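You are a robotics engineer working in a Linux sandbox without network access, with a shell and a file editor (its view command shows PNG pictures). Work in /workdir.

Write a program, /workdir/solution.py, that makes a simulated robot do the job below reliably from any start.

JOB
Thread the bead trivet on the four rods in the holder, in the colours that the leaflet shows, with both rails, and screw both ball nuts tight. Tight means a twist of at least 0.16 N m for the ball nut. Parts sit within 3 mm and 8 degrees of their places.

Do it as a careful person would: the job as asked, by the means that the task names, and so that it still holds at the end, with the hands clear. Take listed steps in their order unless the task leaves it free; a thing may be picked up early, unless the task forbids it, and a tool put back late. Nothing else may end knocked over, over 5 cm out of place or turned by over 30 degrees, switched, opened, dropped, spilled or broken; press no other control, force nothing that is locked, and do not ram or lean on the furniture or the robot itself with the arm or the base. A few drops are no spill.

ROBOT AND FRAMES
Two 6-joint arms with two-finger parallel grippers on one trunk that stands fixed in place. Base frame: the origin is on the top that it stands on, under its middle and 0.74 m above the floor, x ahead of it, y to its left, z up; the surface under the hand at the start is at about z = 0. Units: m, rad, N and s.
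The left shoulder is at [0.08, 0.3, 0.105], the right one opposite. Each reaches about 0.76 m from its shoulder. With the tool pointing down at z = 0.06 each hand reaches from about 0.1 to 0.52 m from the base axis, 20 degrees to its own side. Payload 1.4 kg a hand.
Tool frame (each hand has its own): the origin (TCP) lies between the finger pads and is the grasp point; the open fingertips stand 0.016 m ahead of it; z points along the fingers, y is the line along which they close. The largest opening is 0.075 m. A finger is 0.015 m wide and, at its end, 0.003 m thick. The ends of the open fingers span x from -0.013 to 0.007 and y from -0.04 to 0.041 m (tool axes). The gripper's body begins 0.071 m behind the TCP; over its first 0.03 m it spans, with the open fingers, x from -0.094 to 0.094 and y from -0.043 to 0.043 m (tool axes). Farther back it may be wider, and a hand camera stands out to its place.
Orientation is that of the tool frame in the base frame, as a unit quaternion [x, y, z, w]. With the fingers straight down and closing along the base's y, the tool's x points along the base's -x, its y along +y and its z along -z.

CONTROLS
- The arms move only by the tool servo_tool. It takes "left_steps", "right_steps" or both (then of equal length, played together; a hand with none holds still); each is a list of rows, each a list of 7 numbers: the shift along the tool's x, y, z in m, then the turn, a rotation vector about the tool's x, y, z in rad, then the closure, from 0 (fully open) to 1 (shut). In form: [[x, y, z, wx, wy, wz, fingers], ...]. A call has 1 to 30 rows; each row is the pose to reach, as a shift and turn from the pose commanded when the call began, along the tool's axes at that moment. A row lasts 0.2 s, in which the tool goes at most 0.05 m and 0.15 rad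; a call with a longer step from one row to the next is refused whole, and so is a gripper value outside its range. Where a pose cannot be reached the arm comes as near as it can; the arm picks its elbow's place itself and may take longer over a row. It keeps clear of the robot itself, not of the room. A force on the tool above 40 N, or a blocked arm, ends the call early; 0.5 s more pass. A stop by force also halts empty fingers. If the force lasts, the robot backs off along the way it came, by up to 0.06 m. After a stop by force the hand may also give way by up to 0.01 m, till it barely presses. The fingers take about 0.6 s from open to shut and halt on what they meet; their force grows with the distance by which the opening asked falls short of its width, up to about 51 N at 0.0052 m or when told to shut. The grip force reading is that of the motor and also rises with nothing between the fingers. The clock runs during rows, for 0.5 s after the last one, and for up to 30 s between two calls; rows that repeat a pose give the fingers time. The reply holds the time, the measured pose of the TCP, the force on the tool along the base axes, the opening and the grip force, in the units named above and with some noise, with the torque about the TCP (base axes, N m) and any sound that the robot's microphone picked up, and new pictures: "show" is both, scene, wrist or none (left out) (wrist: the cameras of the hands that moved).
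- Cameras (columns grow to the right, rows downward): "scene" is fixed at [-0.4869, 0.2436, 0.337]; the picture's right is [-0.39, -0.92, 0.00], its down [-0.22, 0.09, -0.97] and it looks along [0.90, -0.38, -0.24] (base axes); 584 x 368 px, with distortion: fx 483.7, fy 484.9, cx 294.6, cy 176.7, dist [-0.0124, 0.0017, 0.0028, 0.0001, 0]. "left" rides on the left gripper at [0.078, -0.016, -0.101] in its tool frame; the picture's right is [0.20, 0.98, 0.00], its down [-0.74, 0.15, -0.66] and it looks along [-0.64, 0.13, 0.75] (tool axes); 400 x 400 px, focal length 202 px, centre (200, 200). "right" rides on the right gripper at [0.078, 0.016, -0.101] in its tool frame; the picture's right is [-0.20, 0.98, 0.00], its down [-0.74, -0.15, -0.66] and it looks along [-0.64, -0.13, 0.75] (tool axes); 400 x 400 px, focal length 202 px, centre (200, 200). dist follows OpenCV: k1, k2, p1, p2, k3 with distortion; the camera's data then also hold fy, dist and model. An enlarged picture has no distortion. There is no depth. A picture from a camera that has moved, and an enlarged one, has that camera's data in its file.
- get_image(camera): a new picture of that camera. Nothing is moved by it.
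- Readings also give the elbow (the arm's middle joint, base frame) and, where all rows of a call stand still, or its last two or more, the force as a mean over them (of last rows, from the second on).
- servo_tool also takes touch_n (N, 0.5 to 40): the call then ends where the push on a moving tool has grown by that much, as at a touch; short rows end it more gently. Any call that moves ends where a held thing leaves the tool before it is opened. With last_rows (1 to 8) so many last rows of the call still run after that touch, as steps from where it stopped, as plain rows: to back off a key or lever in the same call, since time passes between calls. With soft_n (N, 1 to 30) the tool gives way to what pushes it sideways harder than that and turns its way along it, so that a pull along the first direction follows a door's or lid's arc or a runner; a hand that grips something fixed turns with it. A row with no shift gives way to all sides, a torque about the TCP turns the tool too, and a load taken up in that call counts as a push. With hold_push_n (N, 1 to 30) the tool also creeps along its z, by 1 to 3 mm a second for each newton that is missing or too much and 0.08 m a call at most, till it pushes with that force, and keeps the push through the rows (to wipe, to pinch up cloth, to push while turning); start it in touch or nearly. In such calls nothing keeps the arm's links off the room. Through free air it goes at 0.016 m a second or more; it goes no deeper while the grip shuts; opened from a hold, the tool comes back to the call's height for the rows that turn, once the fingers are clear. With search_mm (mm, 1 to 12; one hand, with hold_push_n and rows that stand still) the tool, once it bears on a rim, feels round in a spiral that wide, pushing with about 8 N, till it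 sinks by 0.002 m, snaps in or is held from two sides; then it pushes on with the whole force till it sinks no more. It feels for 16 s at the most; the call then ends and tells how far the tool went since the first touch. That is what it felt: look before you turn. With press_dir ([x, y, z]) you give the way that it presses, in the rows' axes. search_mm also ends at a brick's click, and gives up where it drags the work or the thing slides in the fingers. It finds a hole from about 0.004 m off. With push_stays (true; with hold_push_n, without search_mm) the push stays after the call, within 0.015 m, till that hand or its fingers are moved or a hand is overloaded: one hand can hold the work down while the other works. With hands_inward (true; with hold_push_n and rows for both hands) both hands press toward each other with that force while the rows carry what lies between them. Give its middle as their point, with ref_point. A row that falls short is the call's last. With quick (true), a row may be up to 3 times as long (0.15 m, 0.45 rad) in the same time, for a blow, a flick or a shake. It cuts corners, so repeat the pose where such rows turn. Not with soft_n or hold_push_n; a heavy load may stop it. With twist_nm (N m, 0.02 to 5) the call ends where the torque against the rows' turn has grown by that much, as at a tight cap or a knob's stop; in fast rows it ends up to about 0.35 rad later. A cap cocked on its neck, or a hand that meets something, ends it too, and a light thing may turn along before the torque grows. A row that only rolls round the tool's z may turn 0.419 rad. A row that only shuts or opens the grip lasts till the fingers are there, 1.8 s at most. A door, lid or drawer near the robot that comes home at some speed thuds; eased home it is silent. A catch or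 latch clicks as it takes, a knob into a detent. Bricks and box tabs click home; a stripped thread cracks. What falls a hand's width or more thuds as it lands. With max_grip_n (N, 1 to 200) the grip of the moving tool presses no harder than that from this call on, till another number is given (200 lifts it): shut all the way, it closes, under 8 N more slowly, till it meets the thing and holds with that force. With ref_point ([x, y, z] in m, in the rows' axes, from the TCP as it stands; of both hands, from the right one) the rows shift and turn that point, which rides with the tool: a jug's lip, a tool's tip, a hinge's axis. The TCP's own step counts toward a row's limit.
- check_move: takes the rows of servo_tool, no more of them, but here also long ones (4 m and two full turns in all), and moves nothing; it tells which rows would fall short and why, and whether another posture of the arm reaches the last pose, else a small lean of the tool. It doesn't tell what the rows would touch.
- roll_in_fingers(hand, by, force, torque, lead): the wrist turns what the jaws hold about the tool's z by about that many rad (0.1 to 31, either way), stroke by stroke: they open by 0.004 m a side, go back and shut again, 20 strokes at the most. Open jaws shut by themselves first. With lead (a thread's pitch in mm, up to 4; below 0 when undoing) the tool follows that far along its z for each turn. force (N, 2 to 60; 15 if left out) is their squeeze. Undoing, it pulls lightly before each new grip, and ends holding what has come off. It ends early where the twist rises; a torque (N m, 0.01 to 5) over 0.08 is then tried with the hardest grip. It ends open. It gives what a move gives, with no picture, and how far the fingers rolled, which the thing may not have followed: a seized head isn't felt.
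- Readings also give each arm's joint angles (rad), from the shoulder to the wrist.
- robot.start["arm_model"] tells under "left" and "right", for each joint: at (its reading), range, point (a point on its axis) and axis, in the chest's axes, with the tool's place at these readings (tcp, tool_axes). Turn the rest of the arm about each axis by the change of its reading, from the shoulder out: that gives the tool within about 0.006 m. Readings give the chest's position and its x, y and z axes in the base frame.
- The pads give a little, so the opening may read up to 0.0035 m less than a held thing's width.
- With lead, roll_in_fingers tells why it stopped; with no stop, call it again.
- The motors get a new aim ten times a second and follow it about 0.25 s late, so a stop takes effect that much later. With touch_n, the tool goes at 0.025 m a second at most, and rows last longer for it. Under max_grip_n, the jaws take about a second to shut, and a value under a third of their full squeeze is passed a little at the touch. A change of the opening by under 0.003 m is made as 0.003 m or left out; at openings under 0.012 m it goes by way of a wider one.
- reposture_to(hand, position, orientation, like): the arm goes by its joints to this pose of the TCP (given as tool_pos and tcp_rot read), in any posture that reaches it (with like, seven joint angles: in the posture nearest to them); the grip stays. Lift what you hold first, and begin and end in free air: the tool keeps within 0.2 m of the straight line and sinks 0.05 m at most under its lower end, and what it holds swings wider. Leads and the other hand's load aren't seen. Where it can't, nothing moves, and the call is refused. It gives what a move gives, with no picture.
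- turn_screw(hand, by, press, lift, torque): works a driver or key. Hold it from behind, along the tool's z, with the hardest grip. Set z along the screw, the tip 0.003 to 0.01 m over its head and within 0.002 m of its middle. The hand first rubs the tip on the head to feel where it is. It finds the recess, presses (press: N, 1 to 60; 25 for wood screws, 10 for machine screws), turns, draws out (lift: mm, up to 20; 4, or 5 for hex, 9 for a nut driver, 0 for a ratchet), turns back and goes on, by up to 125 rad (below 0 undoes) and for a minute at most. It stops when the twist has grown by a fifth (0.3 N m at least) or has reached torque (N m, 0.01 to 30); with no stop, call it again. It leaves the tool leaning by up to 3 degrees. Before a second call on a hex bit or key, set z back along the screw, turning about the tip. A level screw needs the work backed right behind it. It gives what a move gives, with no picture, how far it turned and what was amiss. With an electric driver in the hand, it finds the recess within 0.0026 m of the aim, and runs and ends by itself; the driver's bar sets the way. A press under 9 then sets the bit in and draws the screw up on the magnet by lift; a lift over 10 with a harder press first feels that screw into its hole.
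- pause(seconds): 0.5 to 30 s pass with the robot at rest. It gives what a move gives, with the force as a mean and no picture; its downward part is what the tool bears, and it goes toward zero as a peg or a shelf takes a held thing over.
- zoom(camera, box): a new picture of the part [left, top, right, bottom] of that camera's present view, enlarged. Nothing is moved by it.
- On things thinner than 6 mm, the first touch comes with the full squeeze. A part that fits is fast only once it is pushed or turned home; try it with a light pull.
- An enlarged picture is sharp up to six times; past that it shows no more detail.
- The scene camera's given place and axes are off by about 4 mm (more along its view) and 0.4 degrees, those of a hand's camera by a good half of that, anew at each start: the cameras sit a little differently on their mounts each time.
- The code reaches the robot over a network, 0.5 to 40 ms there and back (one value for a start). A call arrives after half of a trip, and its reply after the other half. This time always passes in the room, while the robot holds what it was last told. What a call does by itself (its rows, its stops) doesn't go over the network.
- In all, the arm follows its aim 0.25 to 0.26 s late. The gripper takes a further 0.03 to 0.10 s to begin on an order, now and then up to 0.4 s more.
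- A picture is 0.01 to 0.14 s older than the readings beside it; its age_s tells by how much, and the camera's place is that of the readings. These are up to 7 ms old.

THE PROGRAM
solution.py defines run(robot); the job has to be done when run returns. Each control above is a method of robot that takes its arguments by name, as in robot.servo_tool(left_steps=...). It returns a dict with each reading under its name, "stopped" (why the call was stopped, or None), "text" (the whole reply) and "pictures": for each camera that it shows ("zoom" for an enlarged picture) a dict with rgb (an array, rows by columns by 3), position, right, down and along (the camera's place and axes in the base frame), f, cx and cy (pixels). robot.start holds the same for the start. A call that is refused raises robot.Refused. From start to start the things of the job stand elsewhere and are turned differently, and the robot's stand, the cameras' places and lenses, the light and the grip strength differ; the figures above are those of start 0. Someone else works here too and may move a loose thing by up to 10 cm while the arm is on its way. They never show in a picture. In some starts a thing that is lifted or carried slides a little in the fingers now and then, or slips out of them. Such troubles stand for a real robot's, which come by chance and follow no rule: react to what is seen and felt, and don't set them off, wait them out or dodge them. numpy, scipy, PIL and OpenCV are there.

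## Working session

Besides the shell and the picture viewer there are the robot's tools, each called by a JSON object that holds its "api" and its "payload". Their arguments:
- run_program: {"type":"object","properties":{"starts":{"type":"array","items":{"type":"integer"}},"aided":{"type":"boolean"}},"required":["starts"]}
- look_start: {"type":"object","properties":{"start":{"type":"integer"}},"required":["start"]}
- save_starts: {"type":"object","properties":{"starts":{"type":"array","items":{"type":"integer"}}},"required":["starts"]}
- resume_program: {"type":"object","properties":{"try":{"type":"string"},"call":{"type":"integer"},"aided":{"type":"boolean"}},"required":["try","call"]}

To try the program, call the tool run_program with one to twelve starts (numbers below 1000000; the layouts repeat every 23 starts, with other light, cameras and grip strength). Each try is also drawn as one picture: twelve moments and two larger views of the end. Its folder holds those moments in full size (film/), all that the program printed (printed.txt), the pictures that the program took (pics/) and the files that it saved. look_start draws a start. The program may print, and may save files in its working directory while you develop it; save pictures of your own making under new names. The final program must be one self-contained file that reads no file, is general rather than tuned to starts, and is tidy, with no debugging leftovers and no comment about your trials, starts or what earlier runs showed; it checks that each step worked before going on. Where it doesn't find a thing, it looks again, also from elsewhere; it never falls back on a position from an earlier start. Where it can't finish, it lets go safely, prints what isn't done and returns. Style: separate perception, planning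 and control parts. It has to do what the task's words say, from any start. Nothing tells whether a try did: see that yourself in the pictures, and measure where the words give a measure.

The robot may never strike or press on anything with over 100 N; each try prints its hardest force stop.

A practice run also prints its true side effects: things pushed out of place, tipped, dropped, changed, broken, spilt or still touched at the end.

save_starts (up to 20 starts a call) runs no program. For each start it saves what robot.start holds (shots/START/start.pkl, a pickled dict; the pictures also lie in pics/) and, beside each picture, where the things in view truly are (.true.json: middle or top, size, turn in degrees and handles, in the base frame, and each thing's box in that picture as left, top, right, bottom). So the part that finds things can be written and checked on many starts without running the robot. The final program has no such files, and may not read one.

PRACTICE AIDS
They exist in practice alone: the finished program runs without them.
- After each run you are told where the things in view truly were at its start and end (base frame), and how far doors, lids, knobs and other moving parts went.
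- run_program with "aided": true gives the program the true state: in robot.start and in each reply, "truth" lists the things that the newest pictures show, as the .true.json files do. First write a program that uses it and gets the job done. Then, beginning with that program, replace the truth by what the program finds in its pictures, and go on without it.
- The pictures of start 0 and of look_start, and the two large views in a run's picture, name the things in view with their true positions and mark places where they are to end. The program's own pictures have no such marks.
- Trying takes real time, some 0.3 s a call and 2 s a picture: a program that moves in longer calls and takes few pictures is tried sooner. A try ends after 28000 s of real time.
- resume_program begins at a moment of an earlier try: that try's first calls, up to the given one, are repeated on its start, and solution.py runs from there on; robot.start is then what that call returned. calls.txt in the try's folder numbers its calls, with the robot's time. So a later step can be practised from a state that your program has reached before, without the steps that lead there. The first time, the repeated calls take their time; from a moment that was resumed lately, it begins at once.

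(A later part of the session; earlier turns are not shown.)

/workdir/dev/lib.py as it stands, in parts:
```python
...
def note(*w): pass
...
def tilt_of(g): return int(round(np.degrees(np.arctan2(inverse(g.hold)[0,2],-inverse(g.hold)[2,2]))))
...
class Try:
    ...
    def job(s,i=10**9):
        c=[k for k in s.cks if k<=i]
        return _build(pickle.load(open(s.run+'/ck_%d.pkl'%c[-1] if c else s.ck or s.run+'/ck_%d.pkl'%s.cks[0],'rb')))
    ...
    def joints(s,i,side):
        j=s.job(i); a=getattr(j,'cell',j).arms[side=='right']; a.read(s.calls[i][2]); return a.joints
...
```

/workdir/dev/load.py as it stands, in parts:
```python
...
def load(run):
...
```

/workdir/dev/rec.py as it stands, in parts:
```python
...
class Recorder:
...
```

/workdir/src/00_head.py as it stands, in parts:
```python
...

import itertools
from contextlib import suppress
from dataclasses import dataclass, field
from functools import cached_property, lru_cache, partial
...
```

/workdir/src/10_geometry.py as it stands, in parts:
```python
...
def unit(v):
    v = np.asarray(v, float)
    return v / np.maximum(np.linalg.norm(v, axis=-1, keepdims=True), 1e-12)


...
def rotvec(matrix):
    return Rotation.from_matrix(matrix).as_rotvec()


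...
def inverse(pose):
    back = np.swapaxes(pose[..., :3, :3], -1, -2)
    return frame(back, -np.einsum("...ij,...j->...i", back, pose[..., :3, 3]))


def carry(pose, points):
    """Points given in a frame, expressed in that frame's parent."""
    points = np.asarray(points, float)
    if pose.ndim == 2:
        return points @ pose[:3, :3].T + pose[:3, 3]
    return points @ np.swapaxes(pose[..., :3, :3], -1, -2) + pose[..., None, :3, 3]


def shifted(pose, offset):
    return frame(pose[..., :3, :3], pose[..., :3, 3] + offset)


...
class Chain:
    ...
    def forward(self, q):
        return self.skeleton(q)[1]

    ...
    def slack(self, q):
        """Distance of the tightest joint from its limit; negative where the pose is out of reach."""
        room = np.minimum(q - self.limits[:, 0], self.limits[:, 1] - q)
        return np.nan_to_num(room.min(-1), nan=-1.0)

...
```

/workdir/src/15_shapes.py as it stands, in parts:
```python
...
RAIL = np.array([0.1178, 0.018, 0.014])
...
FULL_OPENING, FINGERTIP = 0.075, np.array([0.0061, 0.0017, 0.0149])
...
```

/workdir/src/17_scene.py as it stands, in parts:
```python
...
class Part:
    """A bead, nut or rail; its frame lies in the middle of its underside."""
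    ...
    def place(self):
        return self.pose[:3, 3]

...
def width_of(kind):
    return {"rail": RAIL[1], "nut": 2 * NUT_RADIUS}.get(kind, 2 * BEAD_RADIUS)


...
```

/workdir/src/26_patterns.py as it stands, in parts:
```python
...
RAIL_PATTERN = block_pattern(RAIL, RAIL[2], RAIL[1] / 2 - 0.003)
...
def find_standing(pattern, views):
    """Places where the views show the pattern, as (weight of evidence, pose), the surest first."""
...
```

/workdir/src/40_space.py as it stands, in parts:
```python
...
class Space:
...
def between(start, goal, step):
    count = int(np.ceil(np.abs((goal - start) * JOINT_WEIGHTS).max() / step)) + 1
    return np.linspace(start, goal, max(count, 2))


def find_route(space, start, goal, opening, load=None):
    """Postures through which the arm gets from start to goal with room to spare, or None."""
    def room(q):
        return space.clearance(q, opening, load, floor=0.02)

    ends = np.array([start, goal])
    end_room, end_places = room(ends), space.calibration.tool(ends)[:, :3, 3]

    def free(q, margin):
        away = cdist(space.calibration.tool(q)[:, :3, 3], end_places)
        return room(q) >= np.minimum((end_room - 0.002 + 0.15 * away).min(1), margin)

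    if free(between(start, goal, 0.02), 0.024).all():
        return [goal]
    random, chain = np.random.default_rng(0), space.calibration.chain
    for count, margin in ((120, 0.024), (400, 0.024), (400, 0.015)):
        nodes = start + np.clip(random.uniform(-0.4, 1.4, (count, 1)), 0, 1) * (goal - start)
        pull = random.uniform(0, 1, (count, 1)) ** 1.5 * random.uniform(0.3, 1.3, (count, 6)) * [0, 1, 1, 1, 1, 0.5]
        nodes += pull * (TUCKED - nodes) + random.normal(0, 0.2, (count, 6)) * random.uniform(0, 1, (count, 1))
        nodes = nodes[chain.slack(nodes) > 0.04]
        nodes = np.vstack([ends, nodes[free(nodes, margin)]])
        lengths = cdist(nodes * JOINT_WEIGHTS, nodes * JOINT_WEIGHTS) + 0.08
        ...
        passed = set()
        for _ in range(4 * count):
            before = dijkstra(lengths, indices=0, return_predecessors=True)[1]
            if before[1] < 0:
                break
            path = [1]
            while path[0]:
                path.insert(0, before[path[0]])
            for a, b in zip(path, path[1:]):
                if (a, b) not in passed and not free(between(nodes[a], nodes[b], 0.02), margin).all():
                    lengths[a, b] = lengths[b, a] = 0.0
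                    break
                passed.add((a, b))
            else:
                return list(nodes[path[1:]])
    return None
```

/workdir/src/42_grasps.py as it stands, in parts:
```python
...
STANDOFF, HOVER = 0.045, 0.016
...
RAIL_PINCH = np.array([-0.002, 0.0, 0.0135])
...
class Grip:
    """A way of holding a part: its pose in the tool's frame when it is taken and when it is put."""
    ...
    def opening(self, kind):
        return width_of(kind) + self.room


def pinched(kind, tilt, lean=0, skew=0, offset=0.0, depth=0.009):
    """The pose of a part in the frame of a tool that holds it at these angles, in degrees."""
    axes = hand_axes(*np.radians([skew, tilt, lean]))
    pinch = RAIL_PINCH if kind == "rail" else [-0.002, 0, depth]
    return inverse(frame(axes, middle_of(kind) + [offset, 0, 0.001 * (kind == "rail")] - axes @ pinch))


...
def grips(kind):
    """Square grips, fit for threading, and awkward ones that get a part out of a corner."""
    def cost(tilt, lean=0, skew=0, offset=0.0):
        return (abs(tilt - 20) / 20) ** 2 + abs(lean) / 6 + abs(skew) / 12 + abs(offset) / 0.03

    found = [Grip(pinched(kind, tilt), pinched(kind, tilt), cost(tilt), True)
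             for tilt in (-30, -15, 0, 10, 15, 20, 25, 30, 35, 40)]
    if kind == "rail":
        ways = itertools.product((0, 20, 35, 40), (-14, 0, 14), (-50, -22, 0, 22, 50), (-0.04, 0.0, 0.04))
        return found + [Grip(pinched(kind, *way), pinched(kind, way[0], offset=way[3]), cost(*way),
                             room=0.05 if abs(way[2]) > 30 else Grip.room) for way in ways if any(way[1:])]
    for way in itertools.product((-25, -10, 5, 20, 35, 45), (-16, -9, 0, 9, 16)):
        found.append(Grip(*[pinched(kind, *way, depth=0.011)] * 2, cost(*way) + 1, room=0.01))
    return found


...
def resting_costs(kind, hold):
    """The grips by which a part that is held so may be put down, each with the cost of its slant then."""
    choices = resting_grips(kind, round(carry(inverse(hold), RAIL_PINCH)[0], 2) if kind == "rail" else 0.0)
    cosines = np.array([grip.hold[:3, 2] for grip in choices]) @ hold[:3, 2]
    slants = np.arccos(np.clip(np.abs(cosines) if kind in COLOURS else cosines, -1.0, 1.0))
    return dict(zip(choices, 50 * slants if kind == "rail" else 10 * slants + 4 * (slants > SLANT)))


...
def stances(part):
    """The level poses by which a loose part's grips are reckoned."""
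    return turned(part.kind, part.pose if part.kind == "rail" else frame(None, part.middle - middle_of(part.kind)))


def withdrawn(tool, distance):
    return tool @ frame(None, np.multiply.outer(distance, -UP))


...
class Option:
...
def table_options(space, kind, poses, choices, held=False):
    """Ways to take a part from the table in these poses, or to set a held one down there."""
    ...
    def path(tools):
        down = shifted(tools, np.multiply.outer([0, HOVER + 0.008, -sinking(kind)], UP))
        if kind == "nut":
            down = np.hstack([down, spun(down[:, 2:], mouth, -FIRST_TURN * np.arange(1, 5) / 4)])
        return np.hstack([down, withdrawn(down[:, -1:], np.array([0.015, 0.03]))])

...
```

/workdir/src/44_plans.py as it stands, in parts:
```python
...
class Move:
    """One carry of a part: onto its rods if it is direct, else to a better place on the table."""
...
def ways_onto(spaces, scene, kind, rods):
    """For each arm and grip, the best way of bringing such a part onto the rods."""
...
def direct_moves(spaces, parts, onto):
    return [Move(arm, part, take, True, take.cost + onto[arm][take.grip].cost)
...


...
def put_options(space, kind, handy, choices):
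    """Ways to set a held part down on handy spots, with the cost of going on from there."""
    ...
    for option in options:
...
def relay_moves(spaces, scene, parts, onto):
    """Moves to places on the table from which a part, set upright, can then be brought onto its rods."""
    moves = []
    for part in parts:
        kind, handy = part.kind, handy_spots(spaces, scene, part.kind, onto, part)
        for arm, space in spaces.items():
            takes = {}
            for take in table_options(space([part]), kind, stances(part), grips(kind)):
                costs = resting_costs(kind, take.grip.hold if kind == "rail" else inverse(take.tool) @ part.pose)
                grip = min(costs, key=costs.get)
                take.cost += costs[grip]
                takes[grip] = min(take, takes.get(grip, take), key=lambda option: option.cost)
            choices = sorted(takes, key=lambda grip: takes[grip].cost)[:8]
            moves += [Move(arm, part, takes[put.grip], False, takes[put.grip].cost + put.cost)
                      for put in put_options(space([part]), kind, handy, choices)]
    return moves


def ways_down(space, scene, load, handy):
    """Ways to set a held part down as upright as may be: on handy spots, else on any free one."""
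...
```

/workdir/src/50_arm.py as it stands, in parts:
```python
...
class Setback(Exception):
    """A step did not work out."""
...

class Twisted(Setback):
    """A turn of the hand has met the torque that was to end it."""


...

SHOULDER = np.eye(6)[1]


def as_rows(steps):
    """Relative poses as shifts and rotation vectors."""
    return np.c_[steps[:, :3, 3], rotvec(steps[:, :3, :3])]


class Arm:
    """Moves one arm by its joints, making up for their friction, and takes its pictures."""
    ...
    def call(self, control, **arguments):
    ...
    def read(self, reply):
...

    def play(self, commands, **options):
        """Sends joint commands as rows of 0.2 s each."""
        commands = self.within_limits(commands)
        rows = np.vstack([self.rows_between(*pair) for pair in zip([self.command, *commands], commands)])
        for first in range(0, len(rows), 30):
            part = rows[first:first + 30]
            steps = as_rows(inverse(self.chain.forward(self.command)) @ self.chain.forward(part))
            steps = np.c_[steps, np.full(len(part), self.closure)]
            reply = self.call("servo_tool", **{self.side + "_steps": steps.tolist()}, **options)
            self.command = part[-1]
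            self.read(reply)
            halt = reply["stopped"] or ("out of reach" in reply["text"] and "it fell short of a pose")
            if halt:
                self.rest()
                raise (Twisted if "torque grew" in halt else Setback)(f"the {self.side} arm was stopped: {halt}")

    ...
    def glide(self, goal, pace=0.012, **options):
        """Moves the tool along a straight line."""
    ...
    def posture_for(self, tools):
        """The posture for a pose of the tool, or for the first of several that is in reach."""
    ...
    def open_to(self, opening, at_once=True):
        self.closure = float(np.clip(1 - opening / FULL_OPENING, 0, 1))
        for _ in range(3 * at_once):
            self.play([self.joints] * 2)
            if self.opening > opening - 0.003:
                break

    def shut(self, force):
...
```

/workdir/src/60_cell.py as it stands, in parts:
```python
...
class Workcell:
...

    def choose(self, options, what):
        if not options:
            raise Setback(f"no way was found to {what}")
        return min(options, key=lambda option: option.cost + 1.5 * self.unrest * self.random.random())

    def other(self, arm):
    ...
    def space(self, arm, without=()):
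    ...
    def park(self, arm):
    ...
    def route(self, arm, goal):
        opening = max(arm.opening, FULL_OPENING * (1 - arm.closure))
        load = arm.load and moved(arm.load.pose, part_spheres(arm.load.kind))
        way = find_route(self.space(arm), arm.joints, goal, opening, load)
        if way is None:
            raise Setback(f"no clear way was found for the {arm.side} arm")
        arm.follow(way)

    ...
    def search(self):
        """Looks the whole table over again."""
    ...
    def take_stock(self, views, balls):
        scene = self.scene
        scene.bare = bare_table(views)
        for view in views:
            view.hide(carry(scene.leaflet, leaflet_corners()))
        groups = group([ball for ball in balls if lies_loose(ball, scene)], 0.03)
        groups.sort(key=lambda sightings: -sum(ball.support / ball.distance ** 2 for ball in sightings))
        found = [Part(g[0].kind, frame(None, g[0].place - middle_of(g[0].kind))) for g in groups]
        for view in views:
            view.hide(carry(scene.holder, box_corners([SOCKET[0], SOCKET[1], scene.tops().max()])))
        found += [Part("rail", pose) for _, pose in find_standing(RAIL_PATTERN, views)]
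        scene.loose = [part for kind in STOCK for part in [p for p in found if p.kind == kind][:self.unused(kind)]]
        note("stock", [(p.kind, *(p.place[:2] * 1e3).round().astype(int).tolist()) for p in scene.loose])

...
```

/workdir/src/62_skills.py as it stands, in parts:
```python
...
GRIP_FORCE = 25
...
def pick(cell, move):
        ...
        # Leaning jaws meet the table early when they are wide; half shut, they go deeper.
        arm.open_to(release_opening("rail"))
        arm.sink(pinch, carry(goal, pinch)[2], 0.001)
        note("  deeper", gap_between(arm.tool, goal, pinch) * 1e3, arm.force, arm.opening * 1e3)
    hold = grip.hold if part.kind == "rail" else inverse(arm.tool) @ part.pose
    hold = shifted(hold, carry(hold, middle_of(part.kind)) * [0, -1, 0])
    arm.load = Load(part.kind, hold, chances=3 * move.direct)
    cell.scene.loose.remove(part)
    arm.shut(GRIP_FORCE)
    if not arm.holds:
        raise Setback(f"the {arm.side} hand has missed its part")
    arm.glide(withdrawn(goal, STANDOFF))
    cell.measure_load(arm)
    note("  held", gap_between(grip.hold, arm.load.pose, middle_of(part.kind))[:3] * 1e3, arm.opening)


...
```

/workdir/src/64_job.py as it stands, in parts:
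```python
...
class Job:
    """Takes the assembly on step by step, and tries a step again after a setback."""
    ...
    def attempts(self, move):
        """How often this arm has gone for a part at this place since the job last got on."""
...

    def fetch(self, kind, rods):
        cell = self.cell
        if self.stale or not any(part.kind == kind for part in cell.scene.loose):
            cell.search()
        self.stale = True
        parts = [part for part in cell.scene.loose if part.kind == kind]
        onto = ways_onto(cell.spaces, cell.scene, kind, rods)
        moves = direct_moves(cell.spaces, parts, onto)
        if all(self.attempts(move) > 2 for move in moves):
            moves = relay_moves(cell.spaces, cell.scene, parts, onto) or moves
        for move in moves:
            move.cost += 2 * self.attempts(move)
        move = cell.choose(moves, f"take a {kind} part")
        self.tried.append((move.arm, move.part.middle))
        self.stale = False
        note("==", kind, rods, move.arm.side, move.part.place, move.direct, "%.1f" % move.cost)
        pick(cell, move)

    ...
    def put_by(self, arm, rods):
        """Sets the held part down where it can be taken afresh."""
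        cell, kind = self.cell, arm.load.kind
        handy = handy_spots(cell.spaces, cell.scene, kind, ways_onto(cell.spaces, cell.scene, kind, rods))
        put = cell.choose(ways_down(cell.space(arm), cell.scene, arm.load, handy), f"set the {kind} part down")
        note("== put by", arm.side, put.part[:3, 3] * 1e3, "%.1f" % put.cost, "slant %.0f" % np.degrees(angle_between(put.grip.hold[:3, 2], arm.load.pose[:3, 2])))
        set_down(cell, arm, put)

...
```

```bash
cd /workdir && cp -r src tmp/src_before_vet && python3 - <<'E'
import re
def sub(path,old,new):
    s=open(path).read(); assert s.count(old)==1,(path,old,s.count(old)); open(path,'w').write(s.replace(old,new))
sub('src/00_head.py','import itertools\n','import itertools\nimport re\n')
# rows and the robot's own verdict
sub('src/50_arm.py','''    """Relative poses as shifts and rotation vectors."""
    return np.c_[steps[:, :3, 3], rotvec(steps[:, :3, :3])]
''','''    """Relative poses as shifts and rotation vectors, which run on smoothly past a half turn."""
    turns = rotvec(steps[:, :3, :3])
    for k in range(1, len(turns)):
        if np.linalg.norm(turns[k] - turns[k - 1]) > np.pi:
            turns[k] -= 2 * np.pi * unit(turns[k])
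    return np.c_[steps[:, :3, 3], turns]
''')
sub('src/50_arm.py','''    def play(self, commands, **options):''','''    def steps_to(self, postures, closure):
        """The argument by which a call is told to go through these postures."""
        steps = as_rows(inverse(self.chain.forward(self.command)) @ self.chain.forward(postures))
        return {self.side + "_steps": np.c_[steps, np.full(len(steps), closure)].tolist()}

    def barred(self, postures, opening):
        """Asks the robot, which keeps well clear of itself, to which of these postures it would not go in turn."""
        starts = np.vstack([self.command, postures[:-1]])
        lengths = np.abs(postures - starts).max(1) + 1e-3
        counts = 1 + (lengths / lengths.sum() * (MOST_ROWS - len(postures))).astype(int)
        rows = np.vstack([np.linspace(a, b, count + 1)[1:] for a, b, count in zip(starts, postures, counts)])
        verdict = self.call("check_move", **self.steps_to(rows, closure_for(opening)))["text"]
        short = re.search(r"fall short: row ([\\d, ]*\\d)", verdict)
        return sorted({np.searchsorted(np.cumsum(counts), int(row)) for row in short[1].split(",")}) if short else []

    def play(self, commands, **options):''')
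sub('src/50_arm.py','''        for first in range(0, len(rows), 30):
            part = rows[first:first + 30]
            steps = as_rows(inverse(self.chain.forward(self.command)) @ self.chain.forward(part))
            steps = np.c_[steps, np.full(len(part), self.closure)]
            reply = self.call("servo_tool", **{self.side + "_steps": steps.tolist()}, **options)
''','''        for first in range(0, len(rows), MOST_ROWS):
            part = rows[first:first + MOST_ROWS]
            reply = self.call("servo_tool", **self.steps_to(part, self.closure), **options)
''')
sub('src/50_arm.py','''SHOULDER = np.eye(6)[1]

''','''SHOULDER = np.eye(6)[1]
MOST_ROWS = 30


def closure_for(opening):
    return float(np.clip(1 - opening / FULL_OPENING, 0, 1))

''')
sub('src/50_arm.py','self.closure = float(np.clip(1 - opening / FULL_OPENING, 0, 1))','self.closure = closure_for(opening)')
# routes
sub('src/40_space.py','''def find_route(space, start, goal, opening, load=None):
    """Postures through which the arm gets from start to goal with room to spare, or None."""''','''def find_route(space, start, goal, opening, load, barred):
    """Postures through which the arm gets from start to goal with room to spare, or None.

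    barred names the legs of a route that the robot would not go."""''')
sub('src/40_space.py','''    if free(between(start, goal, 0.02), 0.024).all():
''','''    if free(between(start, goal, 0.02), 0.024).all() and not barred(ends[1:], opening):
''')
sub('src/40_space.py','''            for a, b in zip(path, path[1:]):
                if (a, b) not in passed and not free(between(nodes[a], nodes[b], 0.02), margin).all():
                    lengths[a, b] = lengths[b, a] = 0.0
                    break
                passed.add((a, b))
            else:
                return list(nodes[path[1:]])
''','''            legs = list(zip(path, path[1:]))
            for a, b in legs:
                if (a, b) not in passed and not free(between(nodes[a], nodes[b], 0.02), margin).all():
                    break
                passed.add((a, b))
            else:
                refused = barred(nodes[path[1:]], opening)
                if not refused:
                    return list(nodes[path[1:]])
                a, b = legs[refused[0]]
            lengths[a, b] = lengths[b, a] = 0.0
''')
sub('src/60_cell.py','find_route(self.space(arm), arm.joints, goal, opening, load)','find_route(self.space(arm), arm.joints, goal, opening, load, arm.barred)')
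sub('src/60_cell.py','''    def choose(self, options, what):
        if not options:
            raise Setback(f"no way was found to {what}")
        return min(options, key=lambda option: option.cost + 1.5 * self.unrest * self.random.random())
''','''    def choose(self, options, what, allowed=bool):
        ranked = sorted(options, key=lambda option: option.cost + 1.5 * self.unrest * self.random.random())
        choice = next(filter(allowed, ranked), None)
        if choice is None:
            raise Setback(f"no way was found to {what}")
        return choice

    def admits(self, arm, option, kind):
        """Whether the robot lets an arm down to a grip on the table, with some play toward its body."""
        self.park(self.other(arm))
        standoff, play = withdrawn(option.tool, STANDOFF), 0.009 / (1 + self.unrest // 2)
        above = arm.posture_for(shifted(standoff, np.array([[0.06, 0, 0.06], [0, 0, 0.04], [0, 0, 0]])))
        poses = shifted(np.array([standoff, option.tool])[:, None], play * np.array([[-1, 1, -1], [-1, -1, -1]]))
        postures = arm.calibration.joints(poses.reshape(-1, 4, 4))
        postures = np.vstack([above, postures[arm.chain.slack(postures) > 0.02]])
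        return arm.barred(postures, option.grip.opening(kind)) in ([], [0])
''')
# grips
sub('src/42_grasps.py','''        ways = itertools.product((0, 20, 35, 40), (-14, 0, 14), (-50, -22, 0, 22, 50), (-0.04, 0.0, 0.04))
        return found + [Grip(pinched(kind, *way), pinched(kind, way[0], offset=way[3]), cost(*way),
                             room=0.05 if abs(way[2]) > 30 else Grip.room) for way in ways if any(way[1:])]
''','''        skews = (-50, -35, -22, 0, 22, 35, 50)
        ways = itertools.product((-20, -10, 0, 20, 35, 40), (-14, 0, 14), skews, (-0.04, 0.0, 0.04))
        return found + [Grip(pinched(kind, *way), pinched(kind, way[0], offset=way[3]), cost(*way),
                             room=max(Grip.room, abs(way[2]) / 1000)) for way in ways if any(way[1:])]
''')
sub('src/44_plans.py','''            takes = {}
            for take in table_options(space([part]), kind, stances(part), grips(kind)):
                costs = resting_costs(kind, take.grip.hold if kind == "rail" else inverse(take.tool) @ part.pose)
                grip = min(costs, key=costs.get)
                take.cost += costs[grip]
                takes[grip] = min(take, takes.get(grip, take), key=lambda option: option.cost)
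            choices = sorted(takes, key=lambda grip: takes[grip].cost)[:8]
            moves += [Move(arm, part, takes[put.grip], False, takes[put.grip].cost + put.cost)
                      for put in put_options(space([part]), kind, handy, choices)]
''','''            rests = {}
            for take in table_options(space([part]), kind, stances(part), grips(kind)):
                costs = resting_costs(kind, take.grip.hold if kind == "rail" else inverse(take.tool) @ part.pose)
                rests[take] = min(costs, key=costs.get)
                take.cost += min(costs.values())
            puts = put_options(space([part]), kind, handy, list(dict.fromkeys(rests.values())))
            onward = {put.grip: put.cost for put in sorted(puts, key=lambda put: -put.cost)}
            moves += [Move(arm, part, take, False, take.cost + onward[grip])
                      for take, grip in rests.items() if grip in onward]
''')
sub('src/64_job.py','''    def fetch(self, kind, rods):
        cell = self.cell
        if self.stale or not any(part.kind == kind for part in cell.scene.loose):
            cell.search()
        self.stale = True
        parts = [part for part in cell.scene.loose if part.kind == kind]
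        onto = ways_onto(cell.spaces, cell.scene, kind, rods)
        moves = direct_moves(cell.spaces, parts, onto)
        if all(self.attempts(move) > 2 for move in moves):
            moves = relay_moves(cell.spaces, cell.scene, parts, onto) or moves
        for move in moves:
            move.cost += 2 * self.attempts(move)
        move = cell.choose(moves, f"take a {kind} part")
''','''    def best_of(self, moves, kind):
        moves = [replace(move, cost=move.cost + 2 * self.attempts(move)) for move in moves]
        return self.cell.choose(moves, f"take a {kind} part", lambda move: self.cell.admits(move.arm, move.take, kind))

    def next_move(self, kind, rods):
        """Straight onto the rods unless that cannot be done or keeps failing; else by way of a better place."""
        cell = self.cell
        parts = [part for part in cell.scene.loose if part.kind == kind]
        onto = ways_onto(cell.spaces, cell.scene, kind, rods)
        direct = direct_moves(cell.spaces, parts, onto)
        with suppress(Setback):
            return self.best_of([move for move in direct if self.attempts(move) <= 2], kind)
        with suppress(Setback):
            return self.best_of(relay_moves(cell.spaces, cell.scene, parts, onto), kind)
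        return self.best_of(direct, kind)

    def fetch(self, kind, rods):
        cell = self.cell
        if self.stale or not any(part.kind == kind for part in cell.scene.loose):
            cell.search()
        self.stale = True
        move = self.next_move(kind, rods)
''')
sub('src/64_job.py','''        put = cell.choose(ways_down(cell.space(arm), cell.scene, arm.load, handy), f"set the {kind} part down")
''','''        ways = ways_down(cell.space(arm), cell.scene, arm.load, handy)
        put = cell.choose(ways, f"set the {kind} part down", lambda way: cell.admits(arm, way, kind))
''')
sub('src/00_head.py','import dataclass, field','import dataclass, field, replace')
E
grep -n "Calibration" -A45 src/24_calibrate.py | sed -n 1,60p; grep -n "def refind_rail" -A25 src/*.py
```

```text
69:    count = len(calibrations) * len(Calibration.SPREAD)
70-
71-    def misfit(x):
72:        values = x[:count].reshape(len(calibrations), -1) * Calibration.SPREAD
73-        cameras = np.array([c.camera(joints, v) for c, v in zip(calibrations, values)])
74-        cameras = cameras[owner, np.arange(len(views))][view_of]
75-        beads = places + np.c_[x[count:].reshape(-1, 2) * 0.01, np.zeros(len(places))]
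76-        local = np.einsum("nji,nj->ni", cameras[:, :3, :3], beads[track_of] - cameras[:, :3, 3])
77-        size = np.sin(angles) * np.linalg.norm(local, axis=1) / BEAD_RADIUS - 1
78-        errors = np.r_[(unit(local) - rays).ravel() / 0.003, (size + 0.03) / 0.05]
79-        return np.r_[errors / (1 + errors ** 2 / 4) ** 0.25, x[:count]]
80-
81-    start = np.r_[np.ravel([c.values / c.SPREAD for c in calibrations]), np.zeros(2 * len(tracks))]
82-    answer = least_squares(misfit, start, max_nfev=12)
83-    for calibration, values in zip(calibrations, answer.x[:count].reshape(len(calibrations), -1)):
84-        calibration.values = values * calibration.SPREAD
85-    return 0.003 * np.median(np.linalg.norm(answer.fun[:rays.size].reshape(-1, 3), axis=1))
86-
87-
88-def common_shift(first, second):
89-    """The shift that lays most beads of the second list on beads of their colour in the first."""
90-    shifts = np.array([a.place - b.place for a in first for b in second if a.kind == b.kind] + [np.zeros(3)])
91-    shifts = shifts[np.linalg.norm(shifts, axis=1) < 0.06]
92-    votes = np.exp(-0.5 * (np.linalg.norm(shifts[:, None] - shifts, axis=2) / 0.01) ** 2)
93-    best = votes[votes.sum(1).argmax()]
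94-    return best @ shifts / best.sum()
95-
96-
97-def calibrate(calibrations, balls):
98-    """Finds how both arms err from beads seen in several postures; returns the misfit in rad."""
99-    def tracks(sightings, gap, least=2):
100-        for ball in sightings:
101-            ball.view.pose = ball.view.calibration.camera(ball.view.joints)
102-        usable = [b for b in sightings if abs(b.excess) < 0.15 and b.distance < 0.65]
103-        return [track for track in group(usable, gap) if len(track) >= least]
104-
105-    beads, maps = [b for b in balls if b.kind in COLOURS], []
106-    for calibration in calibrations:
107-        own = [b for b in beads if b.view.calibration is calibration]
108-        if len(own) < 8:
109-            return np.inf
110-        calibration.values = np.r_[np.zeros(3), rough_turn(calibration, own), np.zeros(9)]
111-        found = tracks(own, 0.022)
112-        if len(found) < 3:
113-            return np.inf
114-        adjust([calibration], found)
115-        maps.append([track[0] for track in tracks(own, 0.022, 1)])
116-    shift = common_shift(*maps)
117-    calibrations[0].values[12:] -= shift / 2
src/29_looks.py:32:def refind_rail(view, pose):
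src/29_looks.py-33-    """The rail that the view shows best, first sought where it was; None if it shows none."""
src/29_looks.py-34-    guesses = [pose] + [found for _, found in RAIL_PATTERN.search(view, 2, 0.4)]
src/29_looks.py-35-    fits = [fit_part([view], "rail", guess, 0.005, (0.01, 0.01, 0.06)) for guess in guesses]
src/29_looks.py-36-    near = [fit for fit in fits if fit.support > 0.6 and np.linalg.norm(gap_between(fit.pose, pose)[:3]) < 0.035]
src/29_looks.py-37-    best = max(near or fits, key=lambda fit: fit.support)
src/29_looks.py-38-    fits = [best] + [fit_part([view], "rail", best.pose @ frame(None, [shift, 0, 0]), 0.003, (0.01, 0.01, 0.02))
src/29_looks.py-39-                     for shift in (-PITCH, PITCH)]
src/29_looks.py-40-    best = max(fits, key=lambda fit: fit.support)
src/29_looks.py-41-    note("  rail fits", [(round(f.support, 2), f.count) for f in fits])
src/29_looks.py-42-    return max(turned("rail", best.pose), key=lambda p: p[:3, 0] @ pose[:3, 0]) if best.support > 0.6 else None
src/29_looks.py-43-
src/29_looks.py-44-
src/29_looks.py-45-def lies_loose(ball, scene):
src/29_looks.py-46-    """Whether an outline is that of a ball on the table, and not of one in the leaflet or on the rods."""
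src/29_looks.py-47-    place, eye = carry(inverse(scene.holder), [ball.place, ball.view.pose[:3, 3]])
src/29_looks.py-48-    stacked = behind_box(place[None], (eye - place)[None], box_corners([SOCKET[0], 0.03, scene.tops().max()]))[0]
src/29_looks.py-49-    return abs(ball.excess) < 0.15 and not stacked and ball.view.shows(ball.view.pixels(ball.ray))
src/29_looks.py-50-
src/29_looks.py-51-
src/29_looks.py-52-def fit_holder(views, scene, doubt):
src/29_looks.py-53-    """The holder's pose in the views; doubt is how far the rods' tips may be from where they were last seen."""
src/29_looks.py-54-    spread = np.diag(np.r_[np.full(3, 1.5 * doubt + 0.002), np.full(3, doubt)])
src/29_looks.py-55-    spread[3:, :3] = np.cross(ROD_TIPS.mean(0), spread[:3, :3].T).T
src/29_looks.py-56-    return fit_edges(views, partial(holder_edges, scene.stack()), scene.holder, spread)
src/29_looks.py-57-
```

```bash
cd /workdir && python3 - <<'E'
def sub(path,old,new,n=1):
    s=open(path).read(); assert s.count(old)==n,(path,old,s.count(old)); open(path,'w').write(s.replace(old,new))
sub('src/50_arm.py','''class Twisted(Setback):''','''class NoChoice(Setback):
    """None of the planned ways will do."""


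class Twisted(Setback):''')
sub('src/60_cell.py','raise Setback(f"no way was found to {what}")','raise NoChoice(f"no way was found to {what}")')
sub('src/64_job.py','''        with suppress(Setback):
            return self.best_of(''','''        with suppress(NoChoice):
            return self.best_of(''',2)
sub('src/60_cell.py','''        found += [Part("rail", pose) for _, pose in find_standing(RAIL_PATTERN, views)]
''','''        found += [Part("rail", pose) for pose in find_rails(views)]
''')
open('src/26_patterns.py','a').write('''

def find_rails(views):
    """Poses of the rails that the views show, the surest first, without those that a surer one lies in the way of."""
    rails = []
    for _, pose in find_standing(RAIL_PATTERN, views):
        if all((np.abs(carry(inverse(rail), pose[:3, 3])) > 0.85 * RAIL).any() for rail in rails):
            rails.append(pose)
    return rails
''')
sub('src/62_skills.py','''    arm.shut(GRIP_FORCE)
    if not arm.holds:
        raise Setback(f"the {arm.side} hand has missed its part")
    arm.glide(withdrawn(goal, STANDOFF))
''','''    arm.shut(GRIP_FORCE)
    # A rail that is hemmed in may only swivel square once it is lifted.
    askew = part.kind == "rail" and 0 < arm.opening - width_of("rail") < 0.015
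    if not (arm.holds or askew):
        raise Setback(f"the {arm.side} hand has missed its part")
    arm.glide(withdrawn(goal, STANDOFF))
''')
E
cat > exp/rails.py <<'E'


# dev: rails only
_run, _checkpoint = run, checkpoint
class _Stop(Exception): pass
def checkpoint(job):
    _checkpoint(job)
    if len(job.threaded) >= 2: raise _Stop
_barred = Arm.barred
def _logged(self, postures, opening):
    r = _barred(self, postures, opening)
    if r: note('   barred', self.side, [int(k) for k in r], len(postures), postures[-1].round(2).tolist())
    return r
Arm.barred = _logged
def run(robot):
    global assembly_steps
    assembly_steps = lambda colours: [("rail", [0, 1, 2, 3])] * 3
    Job.PATIENCE = 10
    try: _run(Recorder(robot))
    except _Stop: print('all threaded')
E
./build.sh exp/rails.py; cat > tmp/d19.py <<'E'
import sys; sys.path.insert(0,'/workdir/dev')
from lib import *
cell=pickle.load(open('/workdir/tmp/cell20.pkl','rb')); sc=cell.scene
rails=[p for p in sc.loose if p.kind=='rail' and p.place[0]<.3]
t=time.time(); onto=ways_onto(cell.spaces,sc,'rail',[0,1,2,3])
def desc(g):
    R=inverse(g.approach); return 'direct' if g.direct else 'awk', tilt_of(g), float(np.round(carry(R,RAIL_PINCH)[0],2)), round(np.degrees(np.arcsin(R[2,1]))), round(np.degrees(np.arcsin(R[0,1])))
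M=relay_moves(cell.spaces,sc,rails,onto); print(time.time()-t,len(M))
for m in sorted(M,key=lambda m:m.cost):
    if tilt_of(m.take.grip)<0 or m.cost<8: print(m.arm.side,round(m.cost,1),desc(m.take.grip),m.arm.calibration.joints(m.take.tool).round(2))
t=time.time(); P=[p for p in sc.loose if p.kind=='pink']; onto=ways_onto(cell.spaces,sc,'pink',[0]); M=relay_moves(cell.spaces,sc,P,onto); print(time.time()-t,len(M))
E
python3 tmp/d19.py
```

```text
4.65558385848999 156
left 4.5 ('direct', 30, 0.0, 0, 0) [1.51 0.72 1.3  0.67 1.88 0.62]
left 4.6 ('direct', 35, 0.0, 0, 0) [1.54 0.66 1.43 0.53 1.94 0.61]
left 5.4 ('awk', 20, -0.04, 0, 0) [1.53 0.73 1.24 0.87 1.78 0.67]
right 5.5 ('awk', 20, 0.0, 13, -5) [ 0.77 -0.34  2.55  1.17  1.25 -1.55]
left 5.8 ('awk', 20, -0.04, -13, 5) [1.45 0.59 1.5  0.6  1.55 0.58]
right 6.0 ('awk', -10, 0.04, 0, 0) [ 1.62 -0.23  2.51  1.01  1.71 -0.61]
right 6.0 ('awk', 0, 0.0, 14, 0) [ 1.14 -0.26  2.51  1.12  1.5  -1.1 ]
right 6.2 ('awk', 20, 0.04, 0, -22) [ 1.1  -0.56  2.64  1.06  1.26 -1.52]
left 6.3 ('awk', 35, -0.04, 0, -22) [1.63 0.68 1.37 0.79 2.12 1.11]
left 6.3 ('awk', 35, -0.0, -11, 8) [1.45 0.55 1.65 0.27 1.68 0.51]
right 6.4 ('awk', 0, 0.0, -14, 0) [ 0.62 -0.3   2.55  1.15  1.62  1.53]
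right 6.5 ('awk', 20, 0.04, 13, -5) [ 1.02 -0.34  2.54  1.08  1.2  -1.29]
left 6.6 ('awk', 35, 0.04, -11, 8) [1.41 0.67 1.45 0.35 1.65 0.47]
left 6.7 ('awk', 40, 0.04, -11, 9) [1.42 0.62 1.57 0.19 1.7  0.46]
right 6.7 ('awk', 0, 0.04, 0, -22) [ 1.56 -0.47  2.61  1.    1.61 -1.06]
left 6.8 ('awk', 20, -0.0, -13, -17) [1.44 0.71 1.3  0.7  1.71 0.92]
left 6.8 ('awk', 40, -0.04, 0, -22) [1.66 0.65 1.44 0.72 2.21 1.11]
right 7.1 ('awk', 20, 0.04, -13, 5) [ 0.76 -0.3   2.53  1.2   1.92  1.76]
right 7.1 ('awk', 0, -0.04, 0, -22) [ 0.94 -0.52  2.64  1.04  1.6   1.47]
right 7.2 ('awk', 0, 0.04, 14, 0) [ 1.33 -0.18  2.45  1.08  1.46 -0.91]
right 7.2 ('awk', -10, -0.0, 14, 2) [ 1.29 -0.15  2.47  1.12  1.61 -0.92]
right 7.3 ('awk', 20, -0.04, 13, -5) [ 0.5  -0.3   2.53  1.23  1.32 -1.82]
right 7.5 ('awk', -10, -0.0, -14, -2) [ 0.44 -0.25  2.55  1.12  1.5   1.31]
right 7.5 ('awk', 0, 0.04, -14, 0) [ 0.38 -0.27  2.52  1.13  1.68  1.29]
right 7.6 ('awk', 0, 0.04, 0, 0) [ 1.5  -0.4   2.57  0.97  1.61 -0.73]
right 7.6 ('awk', 0, -0.04, 14, 0) [ 0.91 -0.31  2.55  1.15  1.55 -1.33]
right 7.6 ('awk', 20, -0.0, -13, -17) [ 1.12 -0.29  2.52  1.19  1.93  1.73]
right 7.6 ('awk', 20, 0.04, 0, -35) [ 1.1  -0.51  2.61  1.11  1.26 -1.76]
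left 7.7 ('awk', 40, 0.0, 0, -22) [1.6  0.76 1.26 0.74 2.19 1.04]
left 7.7 ('awk', 35, -0.04, 0, -35) [1.64 0.79 1.17 1.03 2.17 1.38]
right 7.7 ('awk', 35, 0.04, 11, -8) [ 0.73 -0.3   2.58  1.14  1.   -1.67]
right 7.7 ('awk', 20, -0.04, 0, -35) [ 1.43 -0.5   2.61  1.08  1.95  1.73]
right 7.7 ('awk', 20, -0.0, 13, -26) [ 0.87 -0.28  2.51  1.23  1.33 -1.84]
left 7.9 ('awk', 35, 0.0, 0, -22) [1.57 0.8  1.17 0.84 2.11 1.04]
left 7.9 ('awk', 20, -0.04, 0, -22) [1.54 0.79 1.12 1.03 1.88 1.07]
right 8.0 ('awk', -10, 0.04, 0, -22) [ 1.73 -0.33  2.58  1.01  1.74 -0.88]
right 8.0 ('awk', 0, -0.04, -14, 0) [ 0.88 -0.3   2.54  1.14  1.56  1.78]
right 8.0 ('awk', 0, 0.0, -14, -21) [ 0.75 -0.25  2.51  1.12  1.68  1.28]
right 8.2 ('awk', -10, -0.04, 0, -22) [ 0.72 -0.44  2.64  1.01  1.44  1.24]
right 8.4 ('awk', -10, 0.04, 14, 2) [ 1.45 -0.05  2.39  1.11  1.56 -0.77]
right 8.6 ('awk', -10, 0.04, -14, -2) [ 0.21 -0.18  2.5   1.12  1.57  1.1 ]
right 8.7 ('awk', -10, -0.04, 14, 2) [ 1.09 -0.23  2.54  1.13  1.67 -1.12]
right 9.0 ('awk', -20, -0.0, 13, 5) [ 1.4  -0.01  2.43  1.14  1.7  -0.77]
right 9.0 ('awk', -10, -0.04, -14, -2) [ 0.69 -0.28  2.58  1.1   1.44  1.55]
right 9.1 ('awk', -10, 0.0, -14, -24) [ 0.59 -0.16  2.49  1.12  1.57  1.09]
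right 9.1 ('awk', -20, -0.0, -13, -5) [ 0.28 -0.14  2.55  1.11  1.4   1.11]
right 9.2 ('awk', -10, -0.0, 14, -19) [ 1.44 -0.23  2.53  1.13  1.68 -1.14]
right 9.2 ('awk', -10, -0.04, 0, -35) [ 0.77 -0.36  2.59  1.01  1.46  1.06]
right 9.3 ('awk', -10, 0.0, 14, 24) [ 1.13 -0.11  2.44  1.11  1.54 -0.71]
right 9.3 ('awk', -10, 0.04, 0, -35) [ 1.79 -0.41  2.62  1.01  1.76 -1.05]
left 9.5 ('awk', -10, 0.04, 0, -22) [ 1.63  0.73  1.28  1.04  1.72 -1.96]
right 9.9 ('awk', -20, -0.04, 0, -22) [ 0.55 -0.3   2.63  1.01  1.31  1.04]
left 10.2 ('awk', -10, 0.04, 0, -35) [ 1.64  0.81  1.13  1.14  1.73 -1.72]
right 10.3 ('awk', -20, 0.04, 13, 5) [ 1.54  0.1   2.32  1.15  1.65 -0.64]
right 10.4 ('awk', -20, -0.04, 13, 5) [ 1.23 -0.11  2.52  1.13  1.77 -0.93]
right 10.4 ('awk', -20, 0.04, -13, -5) [ 0.09 -0.05  2.47  1.13  1.47  0.92]
right 10.6 ('awk', -10, -0.04, -14, -24) [ 0.81 -0.16  2.49  1.11  1.51  1.3 ]
right 10.7 ('awk', -20, -0.04, -13, -5) [ 0.51 -0.21  2.6   1.08  1.32  1.33]
right 10.9 ('awk', -20, 0.0, -13, -26) [ 0.47 -0.03  2.45  1.13  1.47  0.92]
right 10.9 ('awk', -20, -0.04, 0, -35) [ 0.63 -0.2   2.56  1.02  1.34  0.9 ]
right 10.9 ('awk', -20, 0.0, 13, -17) [ 1.59 -0.1   2.52  1.12  1.78 -0.95]
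right 10.9 ('awk', -10, 0.04, -14, 19) [ 0.06 -0.27  2.57  1.13  1.5   1.31]
right 11.0 ('awk', -20, 0.04, 0, -35) [ 1.94 -0.25  2.6   1.02  1.88 -0.87]
right 11.0 ('awk', -20, 0.0, 13, 26) [ 1.22  0.05  2.37  1.15  1.62 -0.58]
right 11.1 ('awk', -10, 0.04, 14, -19) [ 1.59 -0.1   2.43  1.11  1.63 -1.  ]
right 11.4 ('awk', -20, 0.04, 0, -22) [ 1.86 -0.16  2.53  1.03  1.85 -0.73]
right 11.4 ('awk', -10, -0.04, 14, 24) [ 0.93 -0.16  2.48  1.12  1.6  -0.9 ]
right 11.5 ('awk', -20, 0.0, 0, -22) [ 0.3  -0.23  2.58  1.05  1.36  0.79]
right 11.6 ('awk', -10, -0.04, -14, -36) [ 0.89 -0.11  2.44  1.11  1.55  1.16]
right 11.6 ('awk', -10, 0.04, 14, -31) [ 1.67 -0.15  2.47  1.11  1.68 -1.14]
right 12.0 ('awk', -10, 0.0, 14, -31) [ 1.53 -0.29  2.58  1.13  1.72 -1.28]
right 12.1 ('awk', -20, 0.04, 13, 26) [ 1.36  0.13  2.28  1.16  1.56 -0.45]
left 12.1 ('awk', -20, 0.04, 0, -35) [ 1.7   0.8   1.21  1.06  1.91 -1.66]
right 12.1 ('awk', -20, 0.04, -13, -26) [0.28 0.03 2.4  1.14 1.55 0.75]
right 12.3 ('awk', -20, -0.04, 13, 26) [ 1.04 -0.02  2.44  1.14  1.69 -0.75]
right 12.3 ('awk', -20, -0.04, -13, -26) [ 0.67 -0.06  2.48  1.1   1.39  1.11]
right 12.3 ('awk', -10, -0.0, -14, -36) [ 0.68 -0.12  2.46  1.11  1.61  0.96]
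left 12.4 ('awk', -10, 0.04, 14, -31) [ 1.62  0.57  1.57  0.7   1.68 -1.77]
right 12.5 ('awk', -20, 0.04, -13, 17) [-0.1  -0.16  2.56  1.11  1.4   1.11]
right 12.7 ('awk', -10, 0.04, -14, -24) [ 0.38 -0.12  2.46  1.11  1.63  0.88]
right 12.7 ('awk', -10, -0.04, -14, -50) [ 0.99 -0.06  2.4   1.11  1.6   1.  ]
right 13.0 ('awk', -10, 0.04, 14, -46) [ 1.76 -0.22  2.53  1.11  1.72 -1.31]
left 13.0 ('awk', -20, 0.04, 0, -22) [ 1.69  0.68  1.42  0.89  1.89 -1.91]
right 13.1 ('awk', -20, -0.0, -13, -39) [0.58 0.02 2.41 1.14 1.52 0.81]
right 13.2 ('awk', -20, -0.0, 13, -29) [ 1.7  -0.18  2.58  1.11  1.82 -1.07]
left 13.3 ('awk', -10, 0.04, 14, -46) [ 1.65  0.65  1.44  0.79  1.75 -1.49]
right 13.3 ('awk', -20, 0.04, 13, 39) [ 1.26  0.13  2.27  1.15  1.51 -0.34]
right 13.3 ('awk', -20, -0.04, -13, -39) [0.77 0.01 2.41 1.12 1.44 0.99]
right 13.3 ('awk', -10, 0.04, 14, 24) [ 1.3  -0.03  2.37  1.09  1.5  -0.54]
right 13.4 ('awk', -10, -0.04, 14, -19) [ 1.23 -0.34  2.61  1.15  1.73 -1.34]
right 13.8 ('awk', -20, -0.0, 13, 39) [ 1.11  0.07  2.35  1.15  1.57 -0.48]
right 13.9 ('awk', -10, -0.04, 14, 50) [ 0.72 -0.12  2.45  1.1   1.52 -0.63]
right 14.1 ('awk', -20, -0.04, 13, 39) [ 0.93  0.02  2.4   1.15  1.65 -0.64]
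right 14.2 ('awk', -20, -0.04, 13, -17) [ 1.42 -0.24  2.62  1.12  1.84 -1.11]
left 14.3 ('awk', -20, -0.0, 13, -29) [ 1.62  0.67  1.48  0.65  1.84 -1.83]
right 14.5 ('awk', -20, -0.04, -13, -53) [0.89 0.07 2.35 1.14 1.5  0.86]
right 14.5 ('awk', -20, -0.04, 0, -50) [ 0.73 -0.11  2.49  1.04  1.37  0.74]
left 15.4 ('awk', -20, 0.04, 13, -44) [ 1.71  0.69  1.43  0.79  1.94 -1.46]
right 15.5 ('awk', -20, 0.0, 13, 53) [ 0.98  0.07  2.34  1.15  1.52 -0.35]
right 16.2 ('awk', -20, 0.04, 13, 53) [ 1.14  0.12  2.29  1.14  1.45 -0.2 ]
right 17.3 ('awk', -20, 0.04, -13, -53) [0.52 0.07 2.35 1.15 1.65 0.52]
right 17.6 ('awk', -20, -0.04, 13, 53) [ 0.8   0.05  2.37  1.15  1.59 -0.52]
71.5208580493927 2742
```

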